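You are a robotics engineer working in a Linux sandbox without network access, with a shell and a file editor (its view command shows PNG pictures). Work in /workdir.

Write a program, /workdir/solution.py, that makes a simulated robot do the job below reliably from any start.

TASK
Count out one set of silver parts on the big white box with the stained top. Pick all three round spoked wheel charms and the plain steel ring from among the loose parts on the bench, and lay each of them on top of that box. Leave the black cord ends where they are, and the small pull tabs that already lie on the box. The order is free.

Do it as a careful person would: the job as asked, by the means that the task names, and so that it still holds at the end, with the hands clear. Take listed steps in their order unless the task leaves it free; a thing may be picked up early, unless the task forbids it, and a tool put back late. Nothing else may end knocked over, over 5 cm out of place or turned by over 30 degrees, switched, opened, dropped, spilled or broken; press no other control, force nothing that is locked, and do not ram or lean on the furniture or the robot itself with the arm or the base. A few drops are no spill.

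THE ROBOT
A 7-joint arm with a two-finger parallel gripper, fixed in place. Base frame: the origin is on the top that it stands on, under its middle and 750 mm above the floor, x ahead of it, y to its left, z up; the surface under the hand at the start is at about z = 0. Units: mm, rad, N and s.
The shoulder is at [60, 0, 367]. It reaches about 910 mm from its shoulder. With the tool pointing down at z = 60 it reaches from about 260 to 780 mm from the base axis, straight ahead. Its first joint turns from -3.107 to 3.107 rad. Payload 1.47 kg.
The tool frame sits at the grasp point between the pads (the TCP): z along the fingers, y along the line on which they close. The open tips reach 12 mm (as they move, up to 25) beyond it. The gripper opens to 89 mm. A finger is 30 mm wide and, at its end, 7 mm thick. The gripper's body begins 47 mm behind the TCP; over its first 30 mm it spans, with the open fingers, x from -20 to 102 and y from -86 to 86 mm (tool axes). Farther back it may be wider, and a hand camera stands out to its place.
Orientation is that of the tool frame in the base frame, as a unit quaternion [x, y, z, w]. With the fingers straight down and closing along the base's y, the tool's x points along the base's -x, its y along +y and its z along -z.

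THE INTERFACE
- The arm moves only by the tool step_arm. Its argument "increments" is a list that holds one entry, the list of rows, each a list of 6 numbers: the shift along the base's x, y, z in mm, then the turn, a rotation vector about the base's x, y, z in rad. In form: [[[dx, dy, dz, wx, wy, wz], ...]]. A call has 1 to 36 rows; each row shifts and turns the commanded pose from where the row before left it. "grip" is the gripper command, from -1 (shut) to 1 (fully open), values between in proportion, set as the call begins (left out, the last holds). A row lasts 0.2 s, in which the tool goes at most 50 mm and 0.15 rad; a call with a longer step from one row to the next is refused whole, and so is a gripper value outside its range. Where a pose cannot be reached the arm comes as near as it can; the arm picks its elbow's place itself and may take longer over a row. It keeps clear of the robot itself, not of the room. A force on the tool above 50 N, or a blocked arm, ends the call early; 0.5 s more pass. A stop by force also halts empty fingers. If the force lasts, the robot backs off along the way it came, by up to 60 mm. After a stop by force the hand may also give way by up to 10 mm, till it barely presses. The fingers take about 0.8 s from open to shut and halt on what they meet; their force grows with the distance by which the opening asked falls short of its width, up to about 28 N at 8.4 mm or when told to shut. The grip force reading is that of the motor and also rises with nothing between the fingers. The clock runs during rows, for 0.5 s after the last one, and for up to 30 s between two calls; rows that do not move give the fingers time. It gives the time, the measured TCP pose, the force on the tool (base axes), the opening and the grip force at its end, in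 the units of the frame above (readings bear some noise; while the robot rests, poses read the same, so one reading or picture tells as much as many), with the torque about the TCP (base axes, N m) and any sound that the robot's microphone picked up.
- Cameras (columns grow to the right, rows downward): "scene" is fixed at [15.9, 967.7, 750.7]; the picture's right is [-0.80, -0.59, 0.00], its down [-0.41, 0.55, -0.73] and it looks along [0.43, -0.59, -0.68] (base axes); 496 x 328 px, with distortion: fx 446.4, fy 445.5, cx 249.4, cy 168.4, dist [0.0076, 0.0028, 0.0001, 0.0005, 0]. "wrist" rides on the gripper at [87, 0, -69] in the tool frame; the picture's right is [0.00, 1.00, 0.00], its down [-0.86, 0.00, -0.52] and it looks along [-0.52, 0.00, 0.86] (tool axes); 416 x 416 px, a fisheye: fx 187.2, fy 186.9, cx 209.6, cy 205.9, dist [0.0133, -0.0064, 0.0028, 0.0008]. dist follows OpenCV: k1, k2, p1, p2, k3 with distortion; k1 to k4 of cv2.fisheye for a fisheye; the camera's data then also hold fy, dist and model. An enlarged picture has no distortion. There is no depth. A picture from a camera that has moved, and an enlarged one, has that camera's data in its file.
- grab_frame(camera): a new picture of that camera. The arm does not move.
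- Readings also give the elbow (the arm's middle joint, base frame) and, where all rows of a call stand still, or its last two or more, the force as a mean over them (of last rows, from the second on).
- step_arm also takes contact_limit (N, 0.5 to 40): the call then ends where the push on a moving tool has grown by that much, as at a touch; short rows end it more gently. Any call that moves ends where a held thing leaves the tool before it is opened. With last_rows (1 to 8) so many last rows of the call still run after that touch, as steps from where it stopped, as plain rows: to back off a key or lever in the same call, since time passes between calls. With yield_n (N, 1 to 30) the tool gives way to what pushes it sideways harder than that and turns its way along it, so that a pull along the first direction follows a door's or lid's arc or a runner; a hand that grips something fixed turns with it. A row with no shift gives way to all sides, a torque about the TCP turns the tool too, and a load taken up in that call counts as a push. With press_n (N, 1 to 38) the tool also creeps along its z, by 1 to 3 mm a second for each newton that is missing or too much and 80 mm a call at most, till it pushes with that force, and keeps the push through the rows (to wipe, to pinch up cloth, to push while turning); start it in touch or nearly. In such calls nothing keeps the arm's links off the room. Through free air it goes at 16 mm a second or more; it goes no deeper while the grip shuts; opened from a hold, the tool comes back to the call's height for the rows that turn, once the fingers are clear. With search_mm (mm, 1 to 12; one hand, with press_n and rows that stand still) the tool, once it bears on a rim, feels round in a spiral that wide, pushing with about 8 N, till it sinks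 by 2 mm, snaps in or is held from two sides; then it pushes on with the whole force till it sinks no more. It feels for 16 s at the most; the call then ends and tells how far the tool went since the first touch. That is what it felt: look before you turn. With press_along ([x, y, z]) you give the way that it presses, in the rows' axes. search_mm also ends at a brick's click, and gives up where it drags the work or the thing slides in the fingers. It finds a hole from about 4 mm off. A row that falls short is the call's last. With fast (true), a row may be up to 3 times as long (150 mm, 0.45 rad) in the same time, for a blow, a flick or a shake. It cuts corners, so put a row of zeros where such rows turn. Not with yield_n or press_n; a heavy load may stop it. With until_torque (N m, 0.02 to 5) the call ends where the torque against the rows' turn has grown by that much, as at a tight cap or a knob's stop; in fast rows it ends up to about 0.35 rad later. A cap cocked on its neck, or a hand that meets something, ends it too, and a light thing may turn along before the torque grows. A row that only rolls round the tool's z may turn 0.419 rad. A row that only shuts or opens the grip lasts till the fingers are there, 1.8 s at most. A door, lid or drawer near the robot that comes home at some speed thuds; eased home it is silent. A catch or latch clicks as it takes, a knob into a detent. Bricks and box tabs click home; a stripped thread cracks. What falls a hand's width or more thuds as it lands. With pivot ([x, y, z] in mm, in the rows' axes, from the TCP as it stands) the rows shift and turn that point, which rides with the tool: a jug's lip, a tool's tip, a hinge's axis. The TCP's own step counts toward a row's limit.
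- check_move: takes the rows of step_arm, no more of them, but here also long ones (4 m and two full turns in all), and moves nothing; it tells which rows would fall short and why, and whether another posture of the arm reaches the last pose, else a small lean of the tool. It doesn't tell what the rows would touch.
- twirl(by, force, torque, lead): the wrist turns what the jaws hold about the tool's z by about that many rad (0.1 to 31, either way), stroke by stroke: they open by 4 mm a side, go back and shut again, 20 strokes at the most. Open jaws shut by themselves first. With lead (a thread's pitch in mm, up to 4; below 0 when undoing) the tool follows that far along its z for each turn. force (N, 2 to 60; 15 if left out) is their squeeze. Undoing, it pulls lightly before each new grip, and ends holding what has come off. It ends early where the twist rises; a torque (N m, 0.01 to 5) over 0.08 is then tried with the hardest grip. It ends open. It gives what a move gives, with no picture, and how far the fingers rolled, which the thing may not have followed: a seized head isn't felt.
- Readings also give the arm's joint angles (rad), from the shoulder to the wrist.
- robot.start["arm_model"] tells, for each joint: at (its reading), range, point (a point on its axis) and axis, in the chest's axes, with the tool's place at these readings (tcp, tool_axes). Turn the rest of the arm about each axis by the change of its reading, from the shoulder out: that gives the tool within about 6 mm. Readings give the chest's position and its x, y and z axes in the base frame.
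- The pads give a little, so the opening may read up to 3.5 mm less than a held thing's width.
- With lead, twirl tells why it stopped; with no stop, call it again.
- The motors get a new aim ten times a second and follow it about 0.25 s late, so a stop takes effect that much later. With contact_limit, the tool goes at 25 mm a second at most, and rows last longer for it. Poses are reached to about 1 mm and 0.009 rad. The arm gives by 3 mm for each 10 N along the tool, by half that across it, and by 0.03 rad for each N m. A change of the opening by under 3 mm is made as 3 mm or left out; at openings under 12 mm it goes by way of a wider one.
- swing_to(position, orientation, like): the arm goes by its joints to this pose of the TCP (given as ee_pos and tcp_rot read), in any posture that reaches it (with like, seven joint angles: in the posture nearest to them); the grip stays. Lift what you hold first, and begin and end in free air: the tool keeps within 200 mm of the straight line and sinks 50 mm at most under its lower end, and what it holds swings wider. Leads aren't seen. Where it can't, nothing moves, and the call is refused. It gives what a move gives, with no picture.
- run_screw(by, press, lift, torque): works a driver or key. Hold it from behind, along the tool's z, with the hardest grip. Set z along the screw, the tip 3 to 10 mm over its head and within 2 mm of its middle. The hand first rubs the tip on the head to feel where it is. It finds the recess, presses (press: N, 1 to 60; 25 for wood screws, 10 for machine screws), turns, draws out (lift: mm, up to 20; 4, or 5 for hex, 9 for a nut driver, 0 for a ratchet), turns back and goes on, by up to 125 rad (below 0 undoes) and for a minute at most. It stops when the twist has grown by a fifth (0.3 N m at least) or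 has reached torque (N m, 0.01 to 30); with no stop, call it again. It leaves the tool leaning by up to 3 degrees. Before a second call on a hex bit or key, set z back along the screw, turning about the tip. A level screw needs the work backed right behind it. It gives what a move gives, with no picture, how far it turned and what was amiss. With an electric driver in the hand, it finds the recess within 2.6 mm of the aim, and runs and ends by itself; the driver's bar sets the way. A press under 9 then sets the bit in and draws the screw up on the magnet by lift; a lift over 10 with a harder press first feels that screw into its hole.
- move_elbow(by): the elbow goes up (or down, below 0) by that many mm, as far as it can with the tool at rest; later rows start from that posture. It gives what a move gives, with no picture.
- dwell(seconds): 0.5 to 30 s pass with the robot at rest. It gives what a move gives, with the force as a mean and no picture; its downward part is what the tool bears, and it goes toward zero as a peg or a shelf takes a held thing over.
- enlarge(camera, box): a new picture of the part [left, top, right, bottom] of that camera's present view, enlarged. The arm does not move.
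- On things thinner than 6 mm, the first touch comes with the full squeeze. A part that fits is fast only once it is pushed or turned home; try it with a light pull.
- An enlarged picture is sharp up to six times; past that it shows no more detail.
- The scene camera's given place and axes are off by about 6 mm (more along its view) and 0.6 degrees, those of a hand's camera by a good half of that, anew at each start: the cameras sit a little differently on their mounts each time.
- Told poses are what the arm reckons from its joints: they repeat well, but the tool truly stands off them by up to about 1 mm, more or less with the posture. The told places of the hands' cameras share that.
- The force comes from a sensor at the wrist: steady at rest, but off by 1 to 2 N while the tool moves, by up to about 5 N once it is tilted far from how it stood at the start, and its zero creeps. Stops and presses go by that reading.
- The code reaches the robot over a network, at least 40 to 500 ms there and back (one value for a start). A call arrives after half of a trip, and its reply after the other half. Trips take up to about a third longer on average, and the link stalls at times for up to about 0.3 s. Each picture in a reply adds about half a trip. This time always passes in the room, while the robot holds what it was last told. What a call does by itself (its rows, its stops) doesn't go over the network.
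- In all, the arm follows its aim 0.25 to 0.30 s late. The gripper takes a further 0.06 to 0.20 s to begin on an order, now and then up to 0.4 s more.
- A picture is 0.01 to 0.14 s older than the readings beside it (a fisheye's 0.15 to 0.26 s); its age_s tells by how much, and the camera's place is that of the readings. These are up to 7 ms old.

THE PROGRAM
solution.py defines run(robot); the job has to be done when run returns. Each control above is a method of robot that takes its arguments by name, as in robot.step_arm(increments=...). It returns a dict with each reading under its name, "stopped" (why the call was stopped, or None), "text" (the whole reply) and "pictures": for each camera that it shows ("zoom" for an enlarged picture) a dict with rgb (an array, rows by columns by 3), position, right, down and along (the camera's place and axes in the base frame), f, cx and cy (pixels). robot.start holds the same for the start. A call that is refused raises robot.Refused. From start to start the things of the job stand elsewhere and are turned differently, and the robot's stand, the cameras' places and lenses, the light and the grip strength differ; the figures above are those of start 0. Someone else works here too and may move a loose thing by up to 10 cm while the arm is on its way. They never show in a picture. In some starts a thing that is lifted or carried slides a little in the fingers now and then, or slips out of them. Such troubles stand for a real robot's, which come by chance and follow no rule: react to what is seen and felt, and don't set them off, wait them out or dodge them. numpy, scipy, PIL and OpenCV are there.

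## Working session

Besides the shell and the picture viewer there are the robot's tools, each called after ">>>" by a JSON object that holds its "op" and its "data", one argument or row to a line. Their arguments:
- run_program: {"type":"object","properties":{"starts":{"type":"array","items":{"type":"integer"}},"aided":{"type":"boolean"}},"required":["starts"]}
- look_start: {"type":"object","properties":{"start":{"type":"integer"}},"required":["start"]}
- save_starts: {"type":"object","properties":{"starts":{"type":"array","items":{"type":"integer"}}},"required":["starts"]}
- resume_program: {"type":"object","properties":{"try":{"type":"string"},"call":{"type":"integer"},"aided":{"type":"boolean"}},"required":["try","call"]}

Start 0 reads:
clock: 0.0
ee_pos: [476.3, 241.6, 306.2]
tcp_rot: [0.0, 1.0, 0.0, 0.0]
force: [0.0, 0.0, 0.0]
torque: [0.0, 0.0, 0.0]
finger_gap: 88.8
gripper_force: 0.2
joint angles: [0.222, 0.063, 0.311, 2.033, -0.021, 1.049, -2.599]
elbow: [123.0, 31.0, 655.9]
chest position: [0.1, -0.0, 366.9]
chest axes: [[1.0, -0.0002, 0.0], [0.0002, 1.0, 0.0], [0.0, 0.0, 1.0]]
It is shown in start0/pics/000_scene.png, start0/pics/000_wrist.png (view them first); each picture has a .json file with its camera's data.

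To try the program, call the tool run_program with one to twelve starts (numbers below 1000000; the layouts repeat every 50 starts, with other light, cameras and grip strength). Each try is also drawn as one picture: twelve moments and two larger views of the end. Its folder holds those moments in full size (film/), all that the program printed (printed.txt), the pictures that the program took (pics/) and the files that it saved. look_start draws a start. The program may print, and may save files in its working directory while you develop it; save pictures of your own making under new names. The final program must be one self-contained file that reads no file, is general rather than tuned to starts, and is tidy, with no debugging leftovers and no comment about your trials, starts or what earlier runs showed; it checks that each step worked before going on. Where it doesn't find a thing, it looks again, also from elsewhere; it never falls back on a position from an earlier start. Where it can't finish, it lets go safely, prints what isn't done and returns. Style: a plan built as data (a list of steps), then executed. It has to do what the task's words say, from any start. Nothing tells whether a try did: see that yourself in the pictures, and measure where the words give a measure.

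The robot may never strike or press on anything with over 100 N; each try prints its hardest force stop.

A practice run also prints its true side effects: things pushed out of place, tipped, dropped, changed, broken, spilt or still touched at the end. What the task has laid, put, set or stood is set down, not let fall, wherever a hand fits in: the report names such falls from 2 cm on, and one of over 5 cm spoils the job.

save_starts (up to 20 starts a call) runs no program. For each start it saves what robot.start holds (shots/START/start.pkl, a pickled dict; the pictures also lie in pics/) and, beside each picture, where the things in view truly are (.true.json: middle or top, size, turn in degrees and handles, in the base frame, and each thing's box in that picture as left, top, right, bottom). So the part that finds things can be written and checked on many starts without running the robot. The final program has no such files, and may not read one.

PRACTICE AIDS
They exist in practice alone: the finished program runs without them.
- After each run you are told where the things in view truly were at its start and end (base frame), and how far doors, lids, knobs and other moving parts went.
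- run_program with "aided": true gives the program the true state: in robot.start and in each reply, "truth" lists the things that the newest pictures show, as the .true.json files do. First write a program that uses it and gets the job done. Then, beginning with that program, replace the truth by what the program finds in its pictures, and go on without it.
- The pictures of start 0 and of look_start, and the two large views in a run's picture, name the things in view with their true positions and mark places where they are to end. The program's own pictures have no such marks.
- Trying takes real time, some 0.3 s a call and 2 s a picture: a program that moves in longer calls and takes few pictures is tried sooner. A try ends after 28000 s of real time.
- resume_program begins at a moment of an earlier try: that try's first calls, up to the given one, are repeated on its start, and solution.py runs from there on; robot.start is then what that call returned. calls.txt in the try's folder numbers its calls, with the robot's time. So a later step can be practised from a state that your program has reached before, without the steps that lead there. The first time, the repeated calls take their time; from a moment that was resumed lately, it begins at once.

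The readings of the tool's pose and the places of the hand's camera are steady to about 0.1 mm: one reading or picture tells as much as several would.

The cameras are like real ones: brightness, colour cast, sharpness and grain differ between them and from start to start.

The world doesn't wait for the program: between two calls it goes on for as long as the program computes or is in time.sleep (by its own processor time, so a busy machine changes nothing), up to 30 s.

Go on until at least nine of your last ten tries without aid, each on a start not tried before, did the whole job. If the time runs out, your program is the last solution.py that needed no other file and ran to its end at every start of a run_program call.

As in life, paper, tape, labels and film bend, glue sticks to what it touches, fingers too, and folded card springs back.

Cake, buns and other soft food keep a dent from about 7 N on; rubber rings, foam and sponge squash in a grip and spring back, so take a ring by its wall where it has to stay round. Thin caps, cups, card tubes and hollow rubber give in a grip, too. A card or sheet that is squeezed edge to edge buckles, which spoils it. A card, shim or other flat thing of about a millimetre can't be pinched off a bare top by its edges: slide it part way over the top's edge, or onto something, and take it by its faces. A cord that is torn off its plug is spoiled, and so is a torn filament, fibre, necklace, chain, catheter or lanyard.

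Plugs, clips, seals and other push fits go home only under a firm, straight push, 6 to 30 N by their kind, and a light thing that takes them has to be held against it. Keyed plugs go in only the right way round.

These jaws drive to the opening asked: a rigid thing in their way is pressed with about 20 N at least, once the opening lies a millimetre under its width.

```bash
cd /workdir; ls -laR . | head -50; cat start0/pics/*.json; nproc; free -g; python3 -c "import cv2, scipy, numpy, sys; print(cv2.__version__, scipy.__version__, numpy.__version__, sys.version)"; pip list 2>/dev/null
```

```text
.:
total 16
drwxr-xr-x  4 agent agent 4096 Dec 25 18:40 .
drwxr-xr-x 22 root  root  4096 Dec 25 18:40 ..
drwxr-xr-x  2 agent agent 4096 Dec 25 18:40 pics
drwxr-xr-x  3 agent agent 4096 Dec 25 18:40 start0

./pics:
total 8
drwxr-xr-x 2 agent agent 4096 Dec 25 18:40 .
drwxr-xr-x 4 agent agent 4096 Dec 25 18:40 ..

./start0:
total 12
drwxr-xr-x 3 agent agent 4096 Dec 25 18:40 .
drwxr-xr-x 4 agent agent 4096 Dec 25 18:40 ..
drwxr-xr-x 2 agent agent 4096 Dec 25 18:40 pics

./start0/pics:
total 500
drwxr-xr-x 2 agent agent   4096 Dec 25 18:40 .
drwxr-xr-x 3 agent agent   4096 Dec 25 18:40 ..
-rw-r--r-- 1 agent agent    271 Jan  1  1970 000_scene.json
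-rw-r--r-- 1 agent agent 252174 Jan  1  1970 000_scene.png
-rw-r--r-- 1 agent agent    267 Jan  1  1970 000_wrist.json
-rw-r--r-- 1 agent agent 238176 Jan  1  1970 000_wrist.png
{"position": [15.9, 967.7, 750.7], "right": [-0.8049, -0.5935, 0.0], "down": [-0.4058, 0.5504, -0.7296], "along": [0.433, -0.5873, -0.6838], "f": 446.4, "cx": 249.4, "cy": 168.4, "fy": 445.5, "dist": [0.0076, 0.0028, 0.0001, 0.0005, 0], "model": "radial", "age_s": 0.095}{"position": [387.8, 242.0, 375.6], "right": [0.0005, 1.0, 0.0005], "down": [0.8556, -0.0007, 0.5177], "along": [0.5177, 0.0002, -0.8556], "f": 187.2, "cx": 209.6, "cy": 205.9, "fy": 186.9, "dist": [0.0133, -0.0064, 0.0028, 0.0008], "model": "fisheye", "age_s": 0.22}2
               total        used        free      shared  buff/cache   available
Mem:               3           0           3           0           0           3
Swap:              0           0           0
4.12.0 1.16.1 2.3.5 3.13.15 (main, Aug  5 2026, 12:25:43) [GCC 15.3.0]
```

View /workdir/start0/pics/000_scene.png

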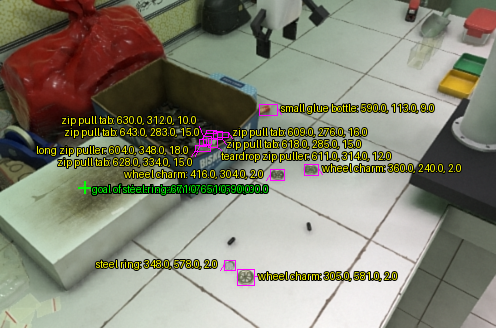

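View /workdir/start0/pics/000_wrist.png

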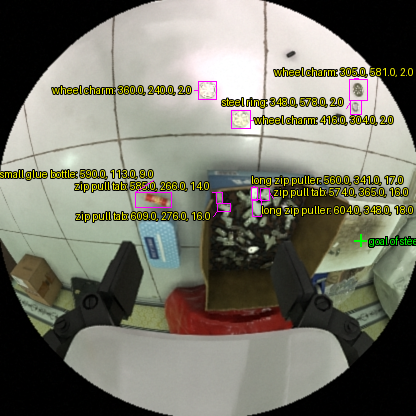

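>>> {"op": "save_starts", "data": {
  "starts": [0,1,2,3,4,5,6,7,8,9,10,11,12,13,14,15,16,17,18,19]
}}

```text
shots/0: start.pkl, pics/000_scene.true.json, pics/000_wrist.true.json
shots/1: start.pkl, pics/000_scene.true.json, pics/000_wrist.true.json
shots/2: start.pkl, pics/000_scene.true.json, pics/000_wrist.true.json
shots/3: start.pkl, pics/000_scene.true.json, pics/000_wrist.true.json
shots/4: start.pkl, pics/000_scene.true.json, pics/000_wrist.true.json
shots/5: start.pkl, pics/000_scene.true.json, pics/000_wrist.true.json
shots/6: start.pkl, pics/000_scene.true.json, pics/000_wrist.true.json
shots/7: start.pkl, pics/000_scene.true.json, pics/000_wrist.true.json
shots/8: start.pkl, pics/000_scene.true.json, pics/000_wrist.true.json
shots/9: start.pkl, pics/000_scene.true.json, pics/000_wrist.true.json
shots/10: start.pkl, pics/000_scene.true.json, pics/000_wrist.true.json
shots/11: start.pkl, pics/000_scene.true.json, pics/000_wrist.true.json
shots/12: start.pkl, pics/000_scene.true.json, pics/000_wrist.true.json
shots/13: start.pkl, pics/000_scene.true.json, pics/000_wrist.true.json
shots/14: start.pkl, pics/000_scene.true.json, pics/000_wrist.true.json
shots/15: start.pkl, pics/000_scene.true.json, pics/000_wrist.true.json
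shots/16: start.pkl, pics/000_scene.true.json, pics/000_wrist.true.json
shots/17: start.pkl, pics/000_scene.true.json, pics/000_wrist.true.json
shots/18: start.pkl, pics/000_scene.true.json, pics/000_wrist.true.json
shots/19: start.pkl, pics/000_scene.true.json, pics/000_wrist.true.json
```

>>> {"op": "look_start", "data": {
  "start": 1
}}

```text
clock: 0.0
ee_pos: [442.6, 298.0, 331.1]
tcp_rot: [0.0, 1.0, -0.001, 0.0]
force: [0.0, 0.0, 0.0]
torque: [0.0, 0.0, 0.0]
finger_gap: 88.7
gripper_force: 0.1
joint angles: [0.546, 0.051, 0.119, 1.97, -0.007, 1.122, -2.475]
elbow: [114.0, 39.9, 656.9]
chest position: [0.0, 0.0, 366.8]
chest axes: [[1.0, 0.0, 0.0], [0.0, 1.0, 0.0], [0.0, 0.0, 1.0]]
pictures: runs/002_start1/pics/000_scene.png, runs/002_start1/pics/000_wrist.png
```

```bash
cd /workdir; ls -R shots/0; cat shots/0/pics/000_scene.true.json; echo; cat shots/0/pics/000_wrist.true.json; python3 -c "
import pickle
s=pickle.load(open('shots/0/start.pkl','rb'))
for k,v in s.items():
    if k=='pictures':
        for c,p in v.items():
            print(c,{a:(b if a!='rgb' else b.shape) for a,b in p.items()})
    else: print(k,repr(v))
"
```

```text
shots/0:
pics
start.pkl

shots/0/pics:
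000_scene.json
000_scene.png
000_scene.true.json
000_wrist.json
000_wrist.png
000_wrist.true.json
{"time_s": 0.0, "things": [{"name": "wheel charm", "centre": [360.0, 240.0, 2.0], "size": [34.0, 32.0, 4.0], "yaw": -52.0, "tilt": 0, "foot_top_z": [0.0, 4.0], "box": [304, 164, 318, 175]}, {"name": "white counting box top", "top": [671.0, 651.0, 90.0], "size": [270.0, 210.0], "yaw": -93.0}, {"name": "wheel charm", "centre": [305.0, 581.0, 2.0], "size": [34.0, 32.0, 4.0], "yaw": 147.0, "tilt": 0, "foot_top_z": [0.0, 4.0], "box": [237, 269, 254, 285]}, {"name": "wheel charm", "centre": [416.0, 304.0, 2.0], "size": [34.0, 32.0, 4.0], "yaw": -37.0, "tilt": 0, "foot_top_z": [0.0, 4.0], "box": [270, 169, 284, 180]}, {"name": "steel ring", "centre": [348.0, 578.0, 2.0], "size": [25.0, 25.0, 6.0], "yaw": 59.0, "tilt": 0, "foot_top_z": [-1.0, 5.0], "box": [224, 260, 235, 270]}, {"name": "zip pull tab", "centre": [585.0, 266.0, 14.0], "size": [28.0, 11.0, 2.0], "yaw": 9.0, "tilt": 2, "foot_top_z": [13.0, 15.0]}, {"name": "long zip puller", "centre": [560.0, 341.0, 17.0], "size": [54.0, 16.0, 2.0], "yaw": 2.0, "tilt": 5, "foot_top_z": [13.0, 20.0]}, {"name": "zip pull tab", "centre": [609.0, 276.0, 16.0], "size": [28.0, 11.0, 2.0], "yaw": -115.0, "tilt": 4, "foot_top_z": [15.0, 18.0], "box": [217, 132, 228, 137]}, {"name": "zip pull tab", "centre": [618.0, 285.0, 15.0], "size": [28.0, 11.0, 2.0], "yaw": 164.0, "tilt": 4, "foot_top_z": [13.0, 17.0], "box": [213, 131, 222, 139]}, {"name": "zip pull tab", "centre": [574.0, 365.0, 16.0], "size": [28.0, 11.0, 2.0], "yaw": -25.0, "tilt": 0, "foot_top_z": [15.0, 17.0]}, {"name": "teardrop zip puller", "centre": [611.0, 314.0, 12.0], "size": [28.0, 17.0, 2.0], "yaw": 80.0, "tilt": 32, "foot_top_z": [3.0, 22.0], "box": [208, 138, 217, 147]}, {"name":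 "long zip puller", "centre": [604.0, 348.0, 18.0], "size": [54.0, 16.0, 2.0], "yaw": 25.0, "tilt": 4, "foot_top_z": [15.0, 21.0], "box": [195, 145, 210, 151]}, {"name": "zip pull tab", "centre": [643.0, 283.0, 15.0], "size": [28.0, 11.0, 2.0], "yaw": 39.0, "tilt": 6, "foot_top_z": [12.0, 17.0], "box": [206, 130, 216, 133]}, {"name": "zip pull tab", "centre": [630.0, 312.0, 10.0], "size": [28.0, 11.0, 2.0], "yaw": -1.0, "tilt": 41, "foot_top_z": [4.0, 17.0], "box": [203, 136, 211, 144]}, {"name": "zip pull tab", "centre": [628.0, 334.0, 15.0], "size": [28.0, 11.0, 2.0], "yaw": -33.0, "tilt": 6, "foot_top_z": [13.0, 18.0], "box": [199, 139, 206, 146]}, {"name": "small glue bottle", "centre": [590.0, 113.0, 9.0], "size": [87.0, 18.0, 18.0], "yaw": -109.0, "tilt": 0, "foot_top_z": [0.0, 18.0], "box": [259, 104, 277, 115]}]}
{"time_s": 0.0, "things": [{"name": "wheel charm", "centre": [360.0, 240.0, 2.0], "size": [34.0, 32.0, 4.0], "yaw": -52.0, "tilt": 0, "foot_top_z": [0.0, 4.0], "box": [198, 81, 216, 99]}, {"name": "white counting box top", "top": [671.0, 651.0, 90.0], "size": [270.0, 210.0], "yaw": -93.0}, {"name": "wheel charm", "centre": [305.0, 581.0, 2.0], "size": [34.0, 32.0, 4.0], "yaw": 147.0, "tilt": 0, "foot_top_z": [0.0, 4.0], "box": [349, 79, 367, 100]}, {"name": "wheel charm", "centre": [416.0, 304.0, 2.0], "size": [34.0, 32.0, 4.0], "yaw": -37.0, "tilt": 0, "foot_top_z": [0.0, 4.0], "box": [231, 110, 250, 128]}, {"name": "steel ring", "centre": [348.0, 578.0, 2.0], "size": [25.0, 25.0, 6.0], "yaw": 59.0, "tilt": 0, "foot_top_z": [-1.0, 5.0], "box": [350, 100, 361, 114]}, {"name": "zip pull tab", "centre": [585.0, 266.0, 14.0], "size": [28.0, 11.0, 2.0], "yaw": 9.0, "tilt": 2, "foot_top_z": [13.0, 15.0], "box": [216, 192, 222, 203]}, {"name": "long zip puller",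 "centre": [560.0, 341.0, 17.0], "size": [54.0, 16.0, 2.0], "yaw": 2.0, "tilt": 5, "foot_top_z": [13.0, 20.0], "box": [251, 187, 257, 200]}, {"name": "zip pull tab", "centre": [609.0, 276.0, 16.0], "size": [28.0, 11.0, 2.0], "yaw": -115.0, "tilt": 4, "foot_top_z": [15.0, 18.0], "box": [217, 203, 230, 211]}, {"name": "zip pull tab", "centre": [618.0, 285.0, 15.0], "size": [28.0, 11.0, 2.0], "yaw": 164.0, "tilt": 4, "foot_top_z": [13.0, 17.0]}, {"name": "zip pull tab", "centre": [574.0, 365.0, 16.0], "size": [28.0, 11.0, 2.0], "yaw": -25.0, "tilt": 0, "foot_top_z": [15.0, 17.0], "box": [260, 188, 269, 200]}, {"name": "teardrop zip puller", "centre": [611.0, 314.0, 12.0], "size": [28.0, 17.0, 2.0], "yaw": 80.0, "tilt": 32, "foot_top_z": [3.0, 22.0]}, {"name": "long zip puller", "centre": [604.0, 348.0, 18.0], "size": [54.0, 16.0, 2.0], "yaw": 25.0, "tilt": 4, "foot_top_z": [15.0, 21.0], "box": [252, 199, 261, 216]}, {"name": "zip pull tab", "centre": [643.0, 283.0, 15.0], "size": [28.0, 11.0, 2.0], "yaw": 39.0, "tilt": 6, "foot_top_z": [12.0, 17.0]}, {"name": "zip pull tab", "centre": [630.0, 312.0, 10.0], "size": [28.0, 11.0, 2.0], "yaw": -1.0, "tilt": 41, "foot_top_z": [4.0, 17.0]}, {"name": "zip pull tab", "centre": [628.0, 334.0, 15.0], "size": [28.0, 11.0, 2.0], "yaw": -33.0, "tilt": 6, "foot_top_z": [13.0, 18.0]}, {"name": "small glue bottle", "centre": [590.0, 113.0, 9.0], "size": [87.0, 18.0, 18.0], "yaw": -109.0, "tilt": 0, "foot_top_z": [0.0, 18.0], "box": [135, 192, 171, 207]}]}stopped None
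text 'clock: 0.0\nee_pos: [476.3, 241.6, 306.2]\ntcp_rot: [0.0, 1.0, 0.0, 0.0]\nforce: [0.0, 0.0, 0.0]\ntorque: [0.0, 0.0, 0.0]\nfinger_gap: 88.8\ngripper_force: 0.2\njoint angles: [0.222, 0.063, 0.311, 2.033, -0.021, 1.049, -2.599]\nelbow: [123.0, 31.0, 655.9]\nchest position: [0.1, -0.0, 366.9]\nchest axes: [[1.0, -0.0002, 0.0], [0.0002, 1.0, 0.0], [0.0, 0.0, 1.0]]'
clock 0.0
ee_pos [476.3, 241.6, 306.2]
tcp_rot [0.0, 1.0, 0.0, 0.0]
force [0.0, 0.0, 0.0]
torque [0.0, 0.0, 0.0]
finger_gap 88.8
gripper_force 0.2
joint angles [0.222, 0.063, 0.311, 2.033, -0.021, 1.049, -2.599]
elbow [123.0, 31.0, 655.9]
chest position [0.1, -0.0, 366.9]
chest axes [[1.0, -0.0002, 0.0], [0.0002, 1.0, 0.0], [0.0, 0.0, 1.0]]
scene {'position': array([ 15.9, 967.7, 750.7]), 'right': array([-0.8049, -0.5935,  0.    ]), 'down': array([-0.4058,  0.5504, -0.7296]), 'along': array([ 0.433 , -0.5873, -0.6838]), 'f': 446.4, 'cx': 249.4, 'cy': 168.4, 'fy': 445.5, 'dist': array([0.0076, 0.0028, 0.0001, 0.0005, 0.    ]), 'model': 'radial', 'age_s': 0.095, 'rgb': (328, 496, 3)}
wrist {'position': array([387.8, 242. , 375.6]), 'right': array([5.e-04, 1.e+00, 5.e-04]), 'down': array([ 8.556e-01, -7.000e-04,  5.177e-01]), 'along': array([ 5.177e-01,  2.000e-04, -8.556e-01]), 'f': 187.2, 'cx': 209.6, 'cy': 205.9, 'fy': 186.9, 'dist': array([ 0.0133, -0.0064,  0.0028,  0.0008]), 'model': 'fisheye', 'age_s': 0.22, 'rgb': (416, 416, 3)}
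arm_model {'at': [0.22201, 0.06213, 0.31067, 2.03313, -0.02164, 1.04877, -2.5988], 'range': [[-3.05433, 3.05433], [-2.02458, 2.05949], [-3.05433, 3.05433], [-0.05236, 3.15905], [-3.05433, 3.05433], [-1.65806, 3.10669], [-3.05433, 3.05433]], 'point': [[60.0, 0.0, 0.0], [60.0, 0.0, 0.0], [77.8, 4.0, 292.5], [122.9, 30.6, 289.4], [411.1, 202.6, 185.9], [411.1, 202.6, 185.9], [476.2, 241.9, 88.9]], 'axis': [[0.0, 0.0, 1.0], [-0.2201, 0.9755, 0.0], [0.0606, 0.0137, 0.9981], [-0.5072, 0.8616, 0.019], [0.7424, 0.448, -0.4982], [-0.5166, 0.8562, 0.0002], [0.0003, 0.0004, -1.0]], 'slides': [False, False, False, False, False, False, False], 'tcp': [476.2, 241.9, -60.8], 'tool_axes': [[-1.0, 0.0, -0.0003], [0.0, 1.0, 0.0004], [0.0003, 0.0004, -1.0]]}
```

```bash
cd /workdir; mkdir -p dev; cat > dev/mont.py <<'E'
import pickle,cv2,numpy as np,sys
def load(i): return pickle.load(open(f'/workdir/shots/{i}/start.pkl','rb'))
if __name__=='__main__':
    cam=sys.argv[1]; ids=[int(a) for a in sys.argv[3:]]
    ims=[]
    for i in ids:
        im=load(i)['pictures'][cam]['rgb'][:,:,::-1].copy()
        cv2.putText(im,str(i),(5,20),0,0.7,(0,255,255),2)
        ims.append(im)
    H=max(i.shape[0] for i in ims);W=max(i.shape[1] for i in ims)
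    ims=[cv2.copyMakeBorder(i,0,H-i.shape[0],0,W-i.shape[1],0) for i in ims]
    n=3
    while len(ims)%n: ims.append(ims[0]*0)
    cv2.imwrite(sys.argv[2],np.vstack([np.hstack(ims[k:k+n]) for k in range(0,len(ims),n)]))
E
python3 dev/mont.py scene dev/m1.png 0 1 2 3 4 5 6 7 8 9 10 11; python3 dev/mont.py wrist dev/m2.png 0 1 2 3 4 5 6 7 8
```

```text
(no output)
```

View /workdir/dev/m1.png

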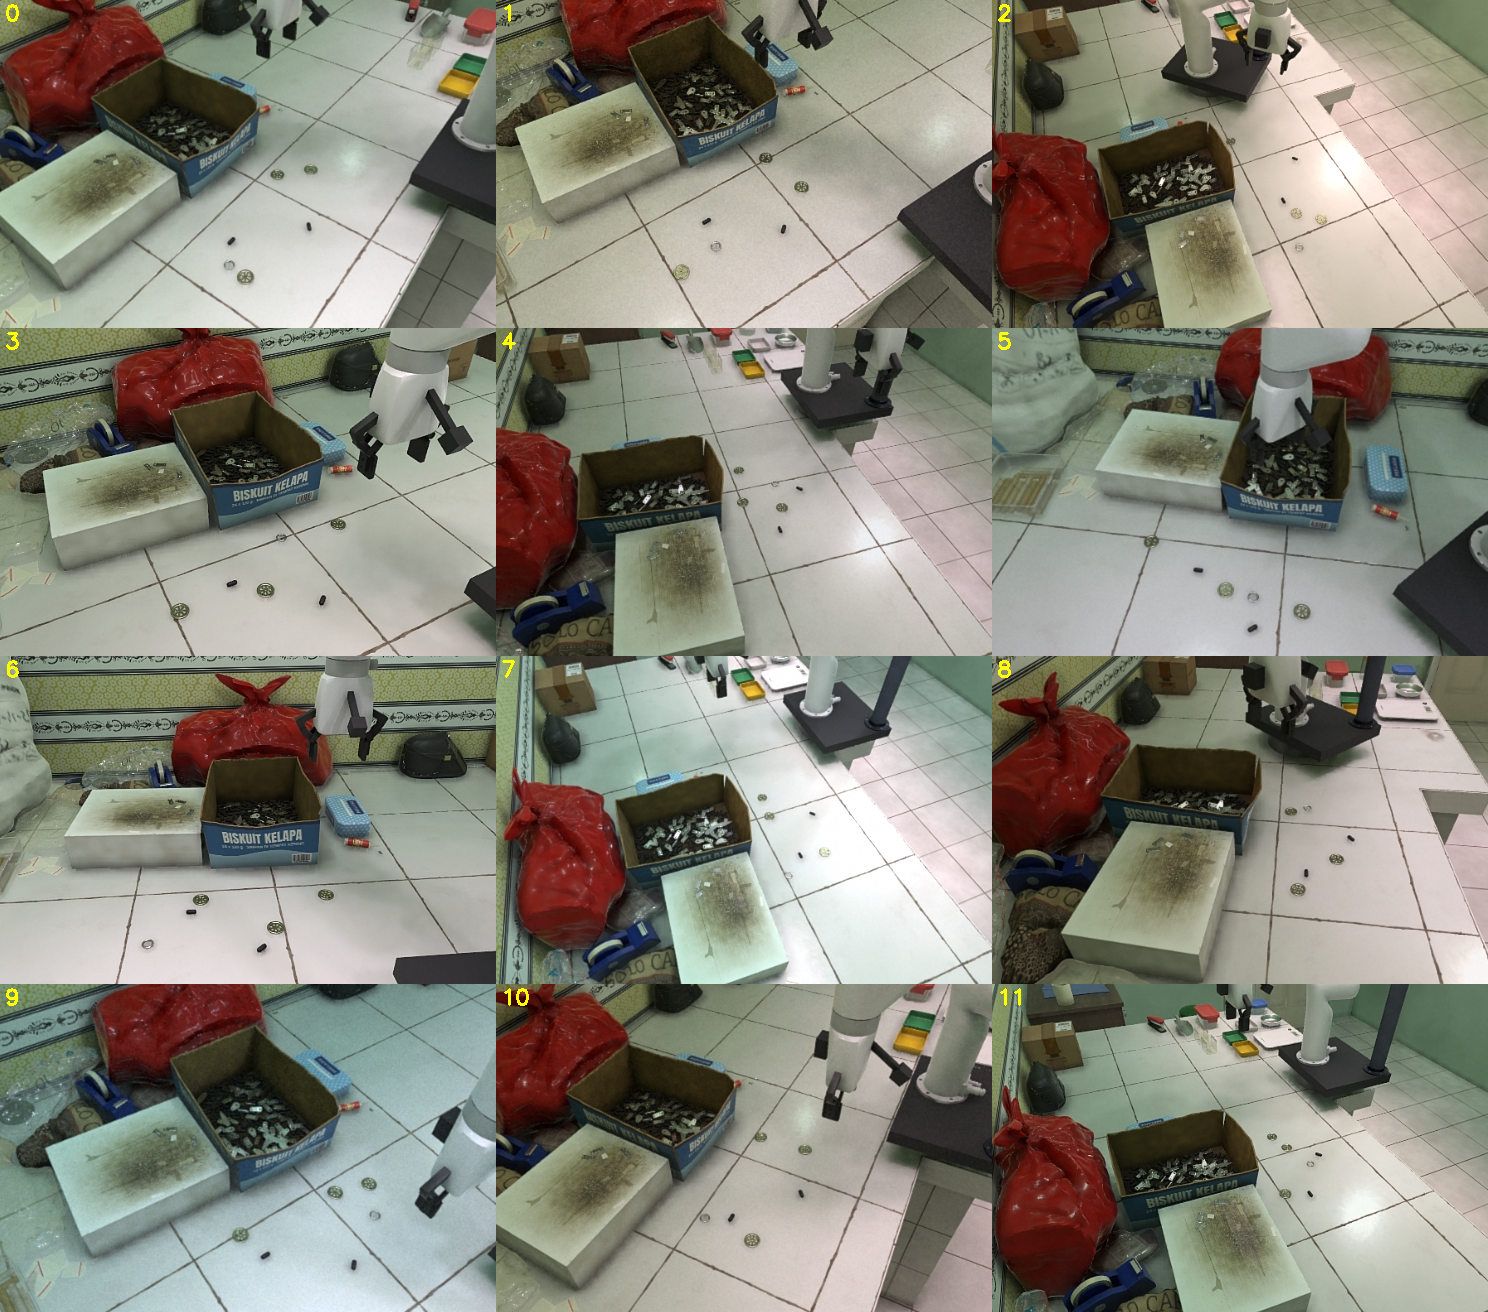

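View /workdir/dev/m2.png

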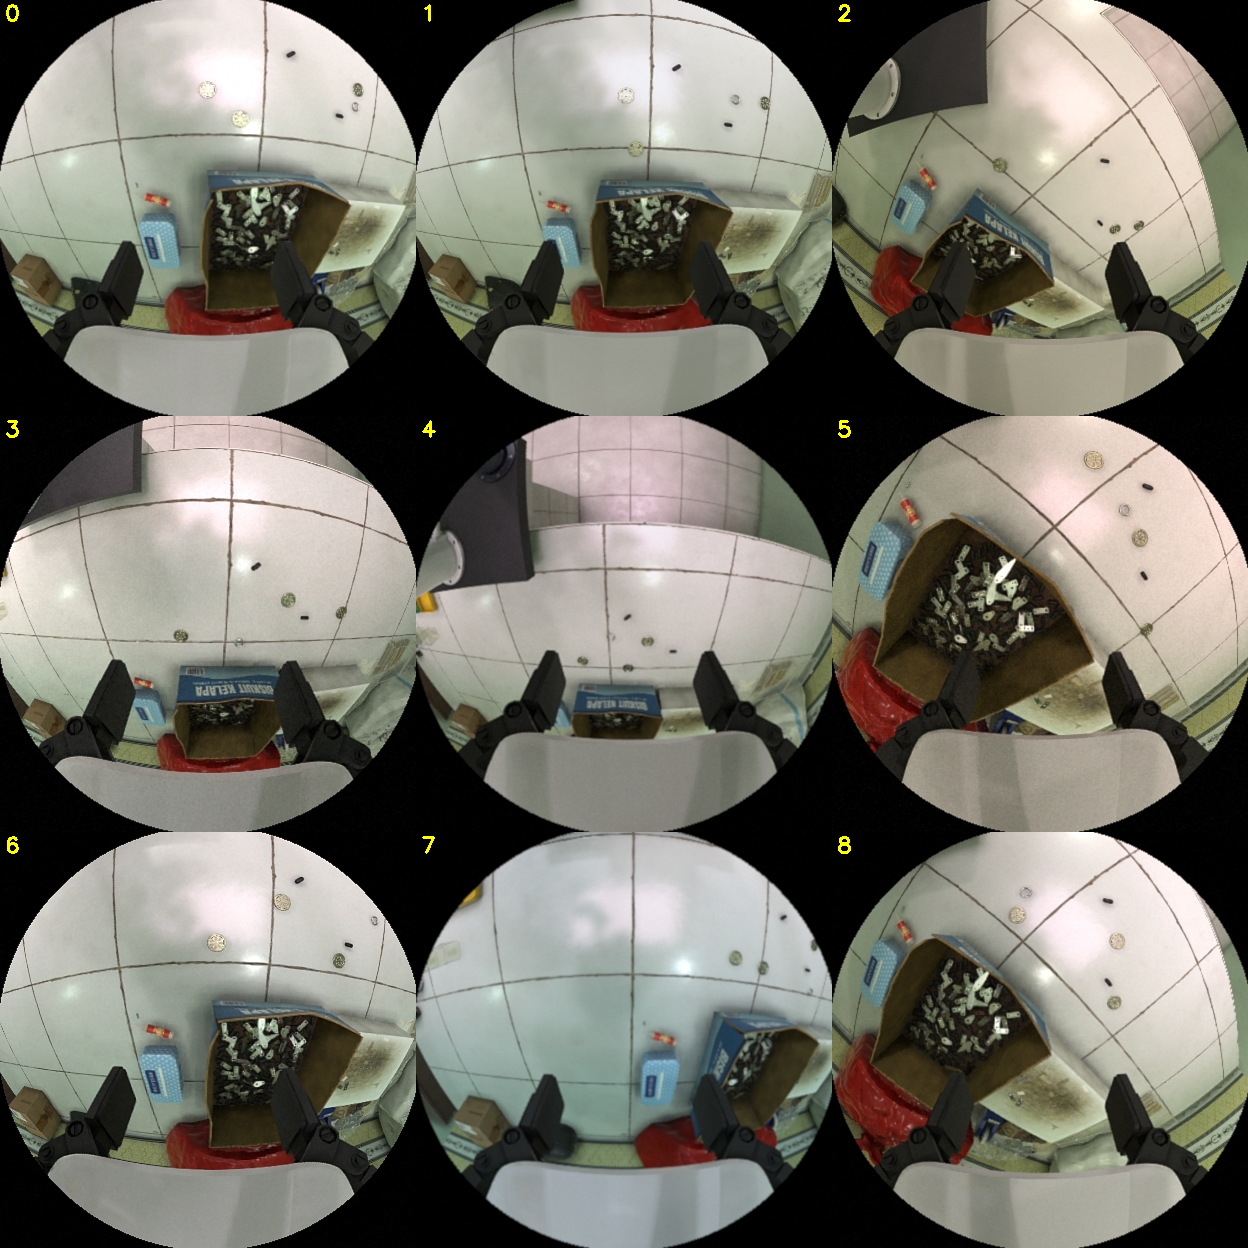

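```bash
cd /workdir; cat > dev/tab.py <<'E'
import json,pickle,numpy as np,sys
for i in range(20):
    s=pickle.load(open(f'shots/{i}/start.pkl','rb'))
    th={}
    for c in ('scene','wrist'):
        for t in json.load(open(f'shots/{i}/pics/000_{c}.true.json'))['things']:
            th[(t['name'],tuple(t.get('centre',t.get('top'))))]=t
    print(i,s['ee_pos'],s['tcp_rot'],'cam',s['pictures']['scene']['position'],s['pictures']['scene']['f'],s['pictures']['scene']['rgb'].shape,s['pictures']['wrist']['f'],s['pictures']['wrist']['rgb'].shape, s['finger_gap'])
    for k,t in th.items():
        if 'zip' in k[0]: continue
        print('    ',k,t['size'],t['yaw'],t.get('tilt'),t.get('foot_top_z'),'r=%.0f'%np.hypot(*k[1][:2]))
E
python3 dev/tab.py
```

```text
0 [476.3, 241.6, 306.2] [0.0, 1.0, 0.0, 0.0] cam [ 15.9 967.7 750.7] 446.4 (328, 496, 3) 187.2 (416, 416, 3) 88.8
     ('wheel charm', (360.0, 240.0, 2.0)) [34.0, 32.0, 4.0] -52.0 0 [0.0, 4.0] r=433
     ('white counting box top', (671.0, 651.0, 90.0)) [270.0, 210.0] -93.0 None None r=935
     ('wheel charm', (305.0, 581.0, 2.0)) [34.0, 32.0, 4.0] 147.0 0 [0.0, 4.0] r=656
     ('wheel charm', (416.0, 304.0, 2.0)) [34.0, 32.0, 4.0] -37.0 0 [0.0, 4.0] r=515
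     ('steel ring', (348.0, 578.0, 2.0)) [25.0, 25.0, 6.0] 59.0 0 [-1.0, 5.0] r=675
     ('small glue bottle', (590.0, 113.0, 9.0)) [87.0, 18.0, 18.0] -109.0 0 [0.0, 18.0] r=601
1 [442.6, 298.0, 331.1] [0.0, 1.0, -0.001, 0.0] cam [-62.2 707.2 858.8] 433.8 (328, 496, 3) 187.2 (416, 416, 3) 88.7
     ('wheel charm', (336.0, 299.0, 2.0)) [34.0, 32.0, 4.0] -132.0 0 [0.0, 4.0] r=450
     ('white counting box top', (671.0, 652.0, 90.0)) [270.0, 210.0] -93.0 None None r=936
     ('wheel charm', (307.0, 633.0, 2.0)) [34.0, 32.0, 4.0] 21.0 0 [0.0, 4.0] r=704
     ('wheel charm', (452.0, 320.0, 2.0)) [34.0, 32.0, 4.0] -85.0 0 [0.0, 4.0] r=554
     ('steel ring', (318.0, 544.0, 2.0)) [25.0, 25.0, 6.0] 110.0 0 [-1.0, 5.0] r=630
     ('cord end', (614.0, 255.0, 9.0)) [21.0, 9.0, 9.0] 20.0 0 [4.0, 13.0] r=665
     ('open parts carton', (677.0, 367.0, 72.0)) [280.0, 354.0, 143.0] -90.0 0 [0.0, 143.0] r=770
2 [231.8, 306.6, 325.3] [0.0, 1.0, 0.001, -0.001] cam [908.4 509.7 855.8] 307.2 (328, 496, 3) 187.2 (416, 416, 3) 88.8
     ('wheel charm', (274.0, 214.0, 2.0)) [34.0, 32.0, 4.0] -38.0 0 [0.0, 4.0] r=348
     ('white counting box top', (723.0, 340.0, 90.0)) [270.0, 210.0] -138.0 None None r=799
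     ('wheel charm', (445.0, 584.0, 2.0)) [34.0, 32.0, 4.0] -76.0 0 [0.0, 4.0] r=734
     ('wheel charm', (456.0, 510.0, 2.0)) [34.0, 32.0, 4.0] -159.0 0 [0.0, 4.0] r=684
     ('steel ring', (555.0, 548.0, 2.0)) [25.0, 25.0, 6.0] -34.0 0 [-1.0, 5.0] r=780
     ('cord end', (262.0, 446.0, 5.0)) [21.0, 9.0, 9.0] -95.0 0 [0.0, 9.0] r=517
3 [268.7, 308.8, 283.5] [0.0, 1.0, 0.0, 0.0] cam [-144.   760.5  654.7] 446.4 (328, 496, 3) 187.2 (416, 416, 3) 88.8
     ('wheel charm', (339.0, 480.0, 2.0)) [34.0, 32.0, 4.0] 46.0 0 [0.0, 4.0] r=588
     ('white counting box top', (671.0, 651.0, 90.0)) [270.0, 210.0] -93.0 None None r=935
     ('wheel charm', (366.0, 639.0, 2.0)) [34.0, 32.0, 4.0] 74.0 0 [0.0, 4.0] r=736
     ('wheel charm', (431.0, 249.0, 2.0)) [34.0, 32.0, 4.0] -27.0 0 [0.0, 4.0] r=498
     ('steel ring', (450.0, 382.0, 2.0)) [25.0, 25.0, 6.0] -78.0 0 [-1.0, 5.0] r=590
     ('cord end', (270.0, 400.0, 5.0)) [21.0, 9.0, 9.0] -50.0 0 [0.0, 9.0] r=483
     ('cord end', (380.0, 530.0, 5.0)) [21.0, 9.0, 9.0] -90.0 0 [0.0, 9.0] r=652
4 [129.2, 399.2, 328.7] [0.001, 1.0, 0.0, 0.0] cam [ 635.7 1060.1  745.8] 346.9 (328, 496, 3) 187.2 (416, 416, 3) 88.8
     ('wheel charm', (447.0, 404.0, 2.0)) [34.0, 32.0, 4.0] -164.0 0 [0.0, 4.0] r=603
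     ('white counting box top', (671.0, 651.0, 90.0)) [270.0, 210.0] -93.0 None None r=935
     ('wheel charm', (346.0, 455.0, 2.0)) [34.0, 32.0, 4.0] 33.0 0 [0.0, 4.0] r=572
     ('wheel charm', (421.0, 269.0, 2.0)) [34.0, 32.0, 4.0] -126.0 0 [0.0, 4.0] r=500
     ('steel ring', (332.0, 357.0, 2.0)) [25.0, 25.0, 6.0] 35.0 0 [-1.0, 5.0] r=488
     ('cord end', (380.0, 530.0, 5.0)) [21.0, 9.0, 9.0] -90.0 0 [0.0, 9.0] r=652
5 [431.5, 260.4, 247.2] [0.001, 1.0, 0.0, 0.0] cam [ 27.1 642.3 735.5] 396.6 (328, 496, 3) 187.2 (416, 416, 3) 88.8
     ('wheel charm', (360.0, 439.0, 2.0)) [34.0, 32.0, 4.0] 39.0 0 [0.0, 4.0] r=568
     ('white counting box top', (723.0, 340.0, 90.0)) [270.0, 210.0] -138.0 None None r=799
     ('wheel charm', (559.0, 504.0, 2.0)) [34.0, 32.0, 4.0] 96.0 0 [0.0, 4.0] r=753
     ('wheel charm', (230.0, 347.0, 2.0)) [34.0, 32.0, 4.0] -7.0 0 [0.0, 4.0] r=416
     ('steel ring', (313.0, 404.0, 2.0)) [25.0, 25.0, 6.0] 169.0 0 [-1.0, 5.0] r=511
     ('cord end', (452.0, 246.0, 9.0)) [21.0, 9.0, 9.0] 32.0 16 [3.0, 15.0] r=515
     ('cord end', (430.0, 235.0, 9.0)) [21.0, 9.0, 9.0] 39.0 0 [4.0, 13.0] r=490
     ('cord end', (464.0, 262.0, 9.0)) [21.0, 9.0, 9.0] -20.0 2 [4.0, 14.0] r=533
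     ('cord end', (434.0, 221.0, 9.0)) [21.0, 9.0, 9.0] 27.0 0 [4.0, 13.0] r=487
     ('cord end', (472.0, 236.0, 9.0)) [21.0, 9.0, 9.0] -30.0 3 [4.0, 14.0] r=528
6 [481.2, 232.4, 291.6] [-0.002, 1.0, 0.001, 0.001] cam [-311.   477.1  599.8] 446.4 (328, 496, 3) 187.2 (416, 416, 3) 88.7
     ('wheel charm', (420.0, 511.0, 2.0)) [34.0, 32.0, 4.0] 11.0 0 [0.0, 4.0] r=661
     ('white counting box top', (671.0, 651.0, 90.0)) [270.0, 210.0] -93.0 None None r=935
     ('wheel charm', (412.0, 247.0, 2.0)) [34.0, 32.0, 4.0] -168.0 0 [0.0, 4.0] r=480
     ('wheel charm', (323.0, 367.0, 2.0)) [34.0, 32.0, 4.0] -32.0 0 [0.0, 4.0] r=489
     ('steel ring', (302.0, 608.0, 2.0)) [25.0, 25.0, 6.0] 96.0 0 [-1.0, 5.0] r=679
     ('small glue bottle', (590.0, 113.0, 9.0)) [87.0, 18.0, 18.0] -109.0 0 [0.0, 18.0] r=601
     ('open parts carton', (677.0, 367.0, 72.0)) [280.0, 354.0, 143.0] -90.0 0 [0.0, 143.0] r=770
7 [461.2, 37.5, 305.1] [0.001, 1.0, 0.0, 0.0] cam [706.3 934.9 849.6] 322.0 (328, 496, 3) 187.2 (416, 416, 3) 89.0
     ('wheel charm', (397.0, 272.0, 2.0)) [34.0, 32.0, 4.0] 107.0 0 [0.0, 4.0] r=481
     ('white counting box top', (671.0, 651.0, 90.0)) [270.0, 210.0] -93.0 None None r=935
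     ('wheel charm', (304.0, 545.0, 2.0)) [34.0, 32.0, 4.0] 26.0 0 [0.0, 4.0] r=624
     ('wheel charm', (407.0, 356.0, 2.0)) [34.0, 32.0, 4.0] 51.0 0 [0.0, 4.0] r=541
     ('steel ring', (441.0, 577.0, 2.0)) [25.0, 25.0, 6.0] 16.0 0 [-1.0, 5.0] r=726
     ('small glue bottle', (590.0, 113.0, 9.0)) [87.0, 18.0, 18.0] -109.0 0 [0.0, 18.0] r=601Traceback (most recent call last):
  File "/workdir/dev/tab.py", line 11, in <module>
    print('    ',k,t['size'],t['yaw'],t.get('tilt'),t.get('foot_top_z'),'r=%.0f'%np.hypot(*k[1][:2]))
                   ~^^^^^^^^
KeyError: 'size'
```

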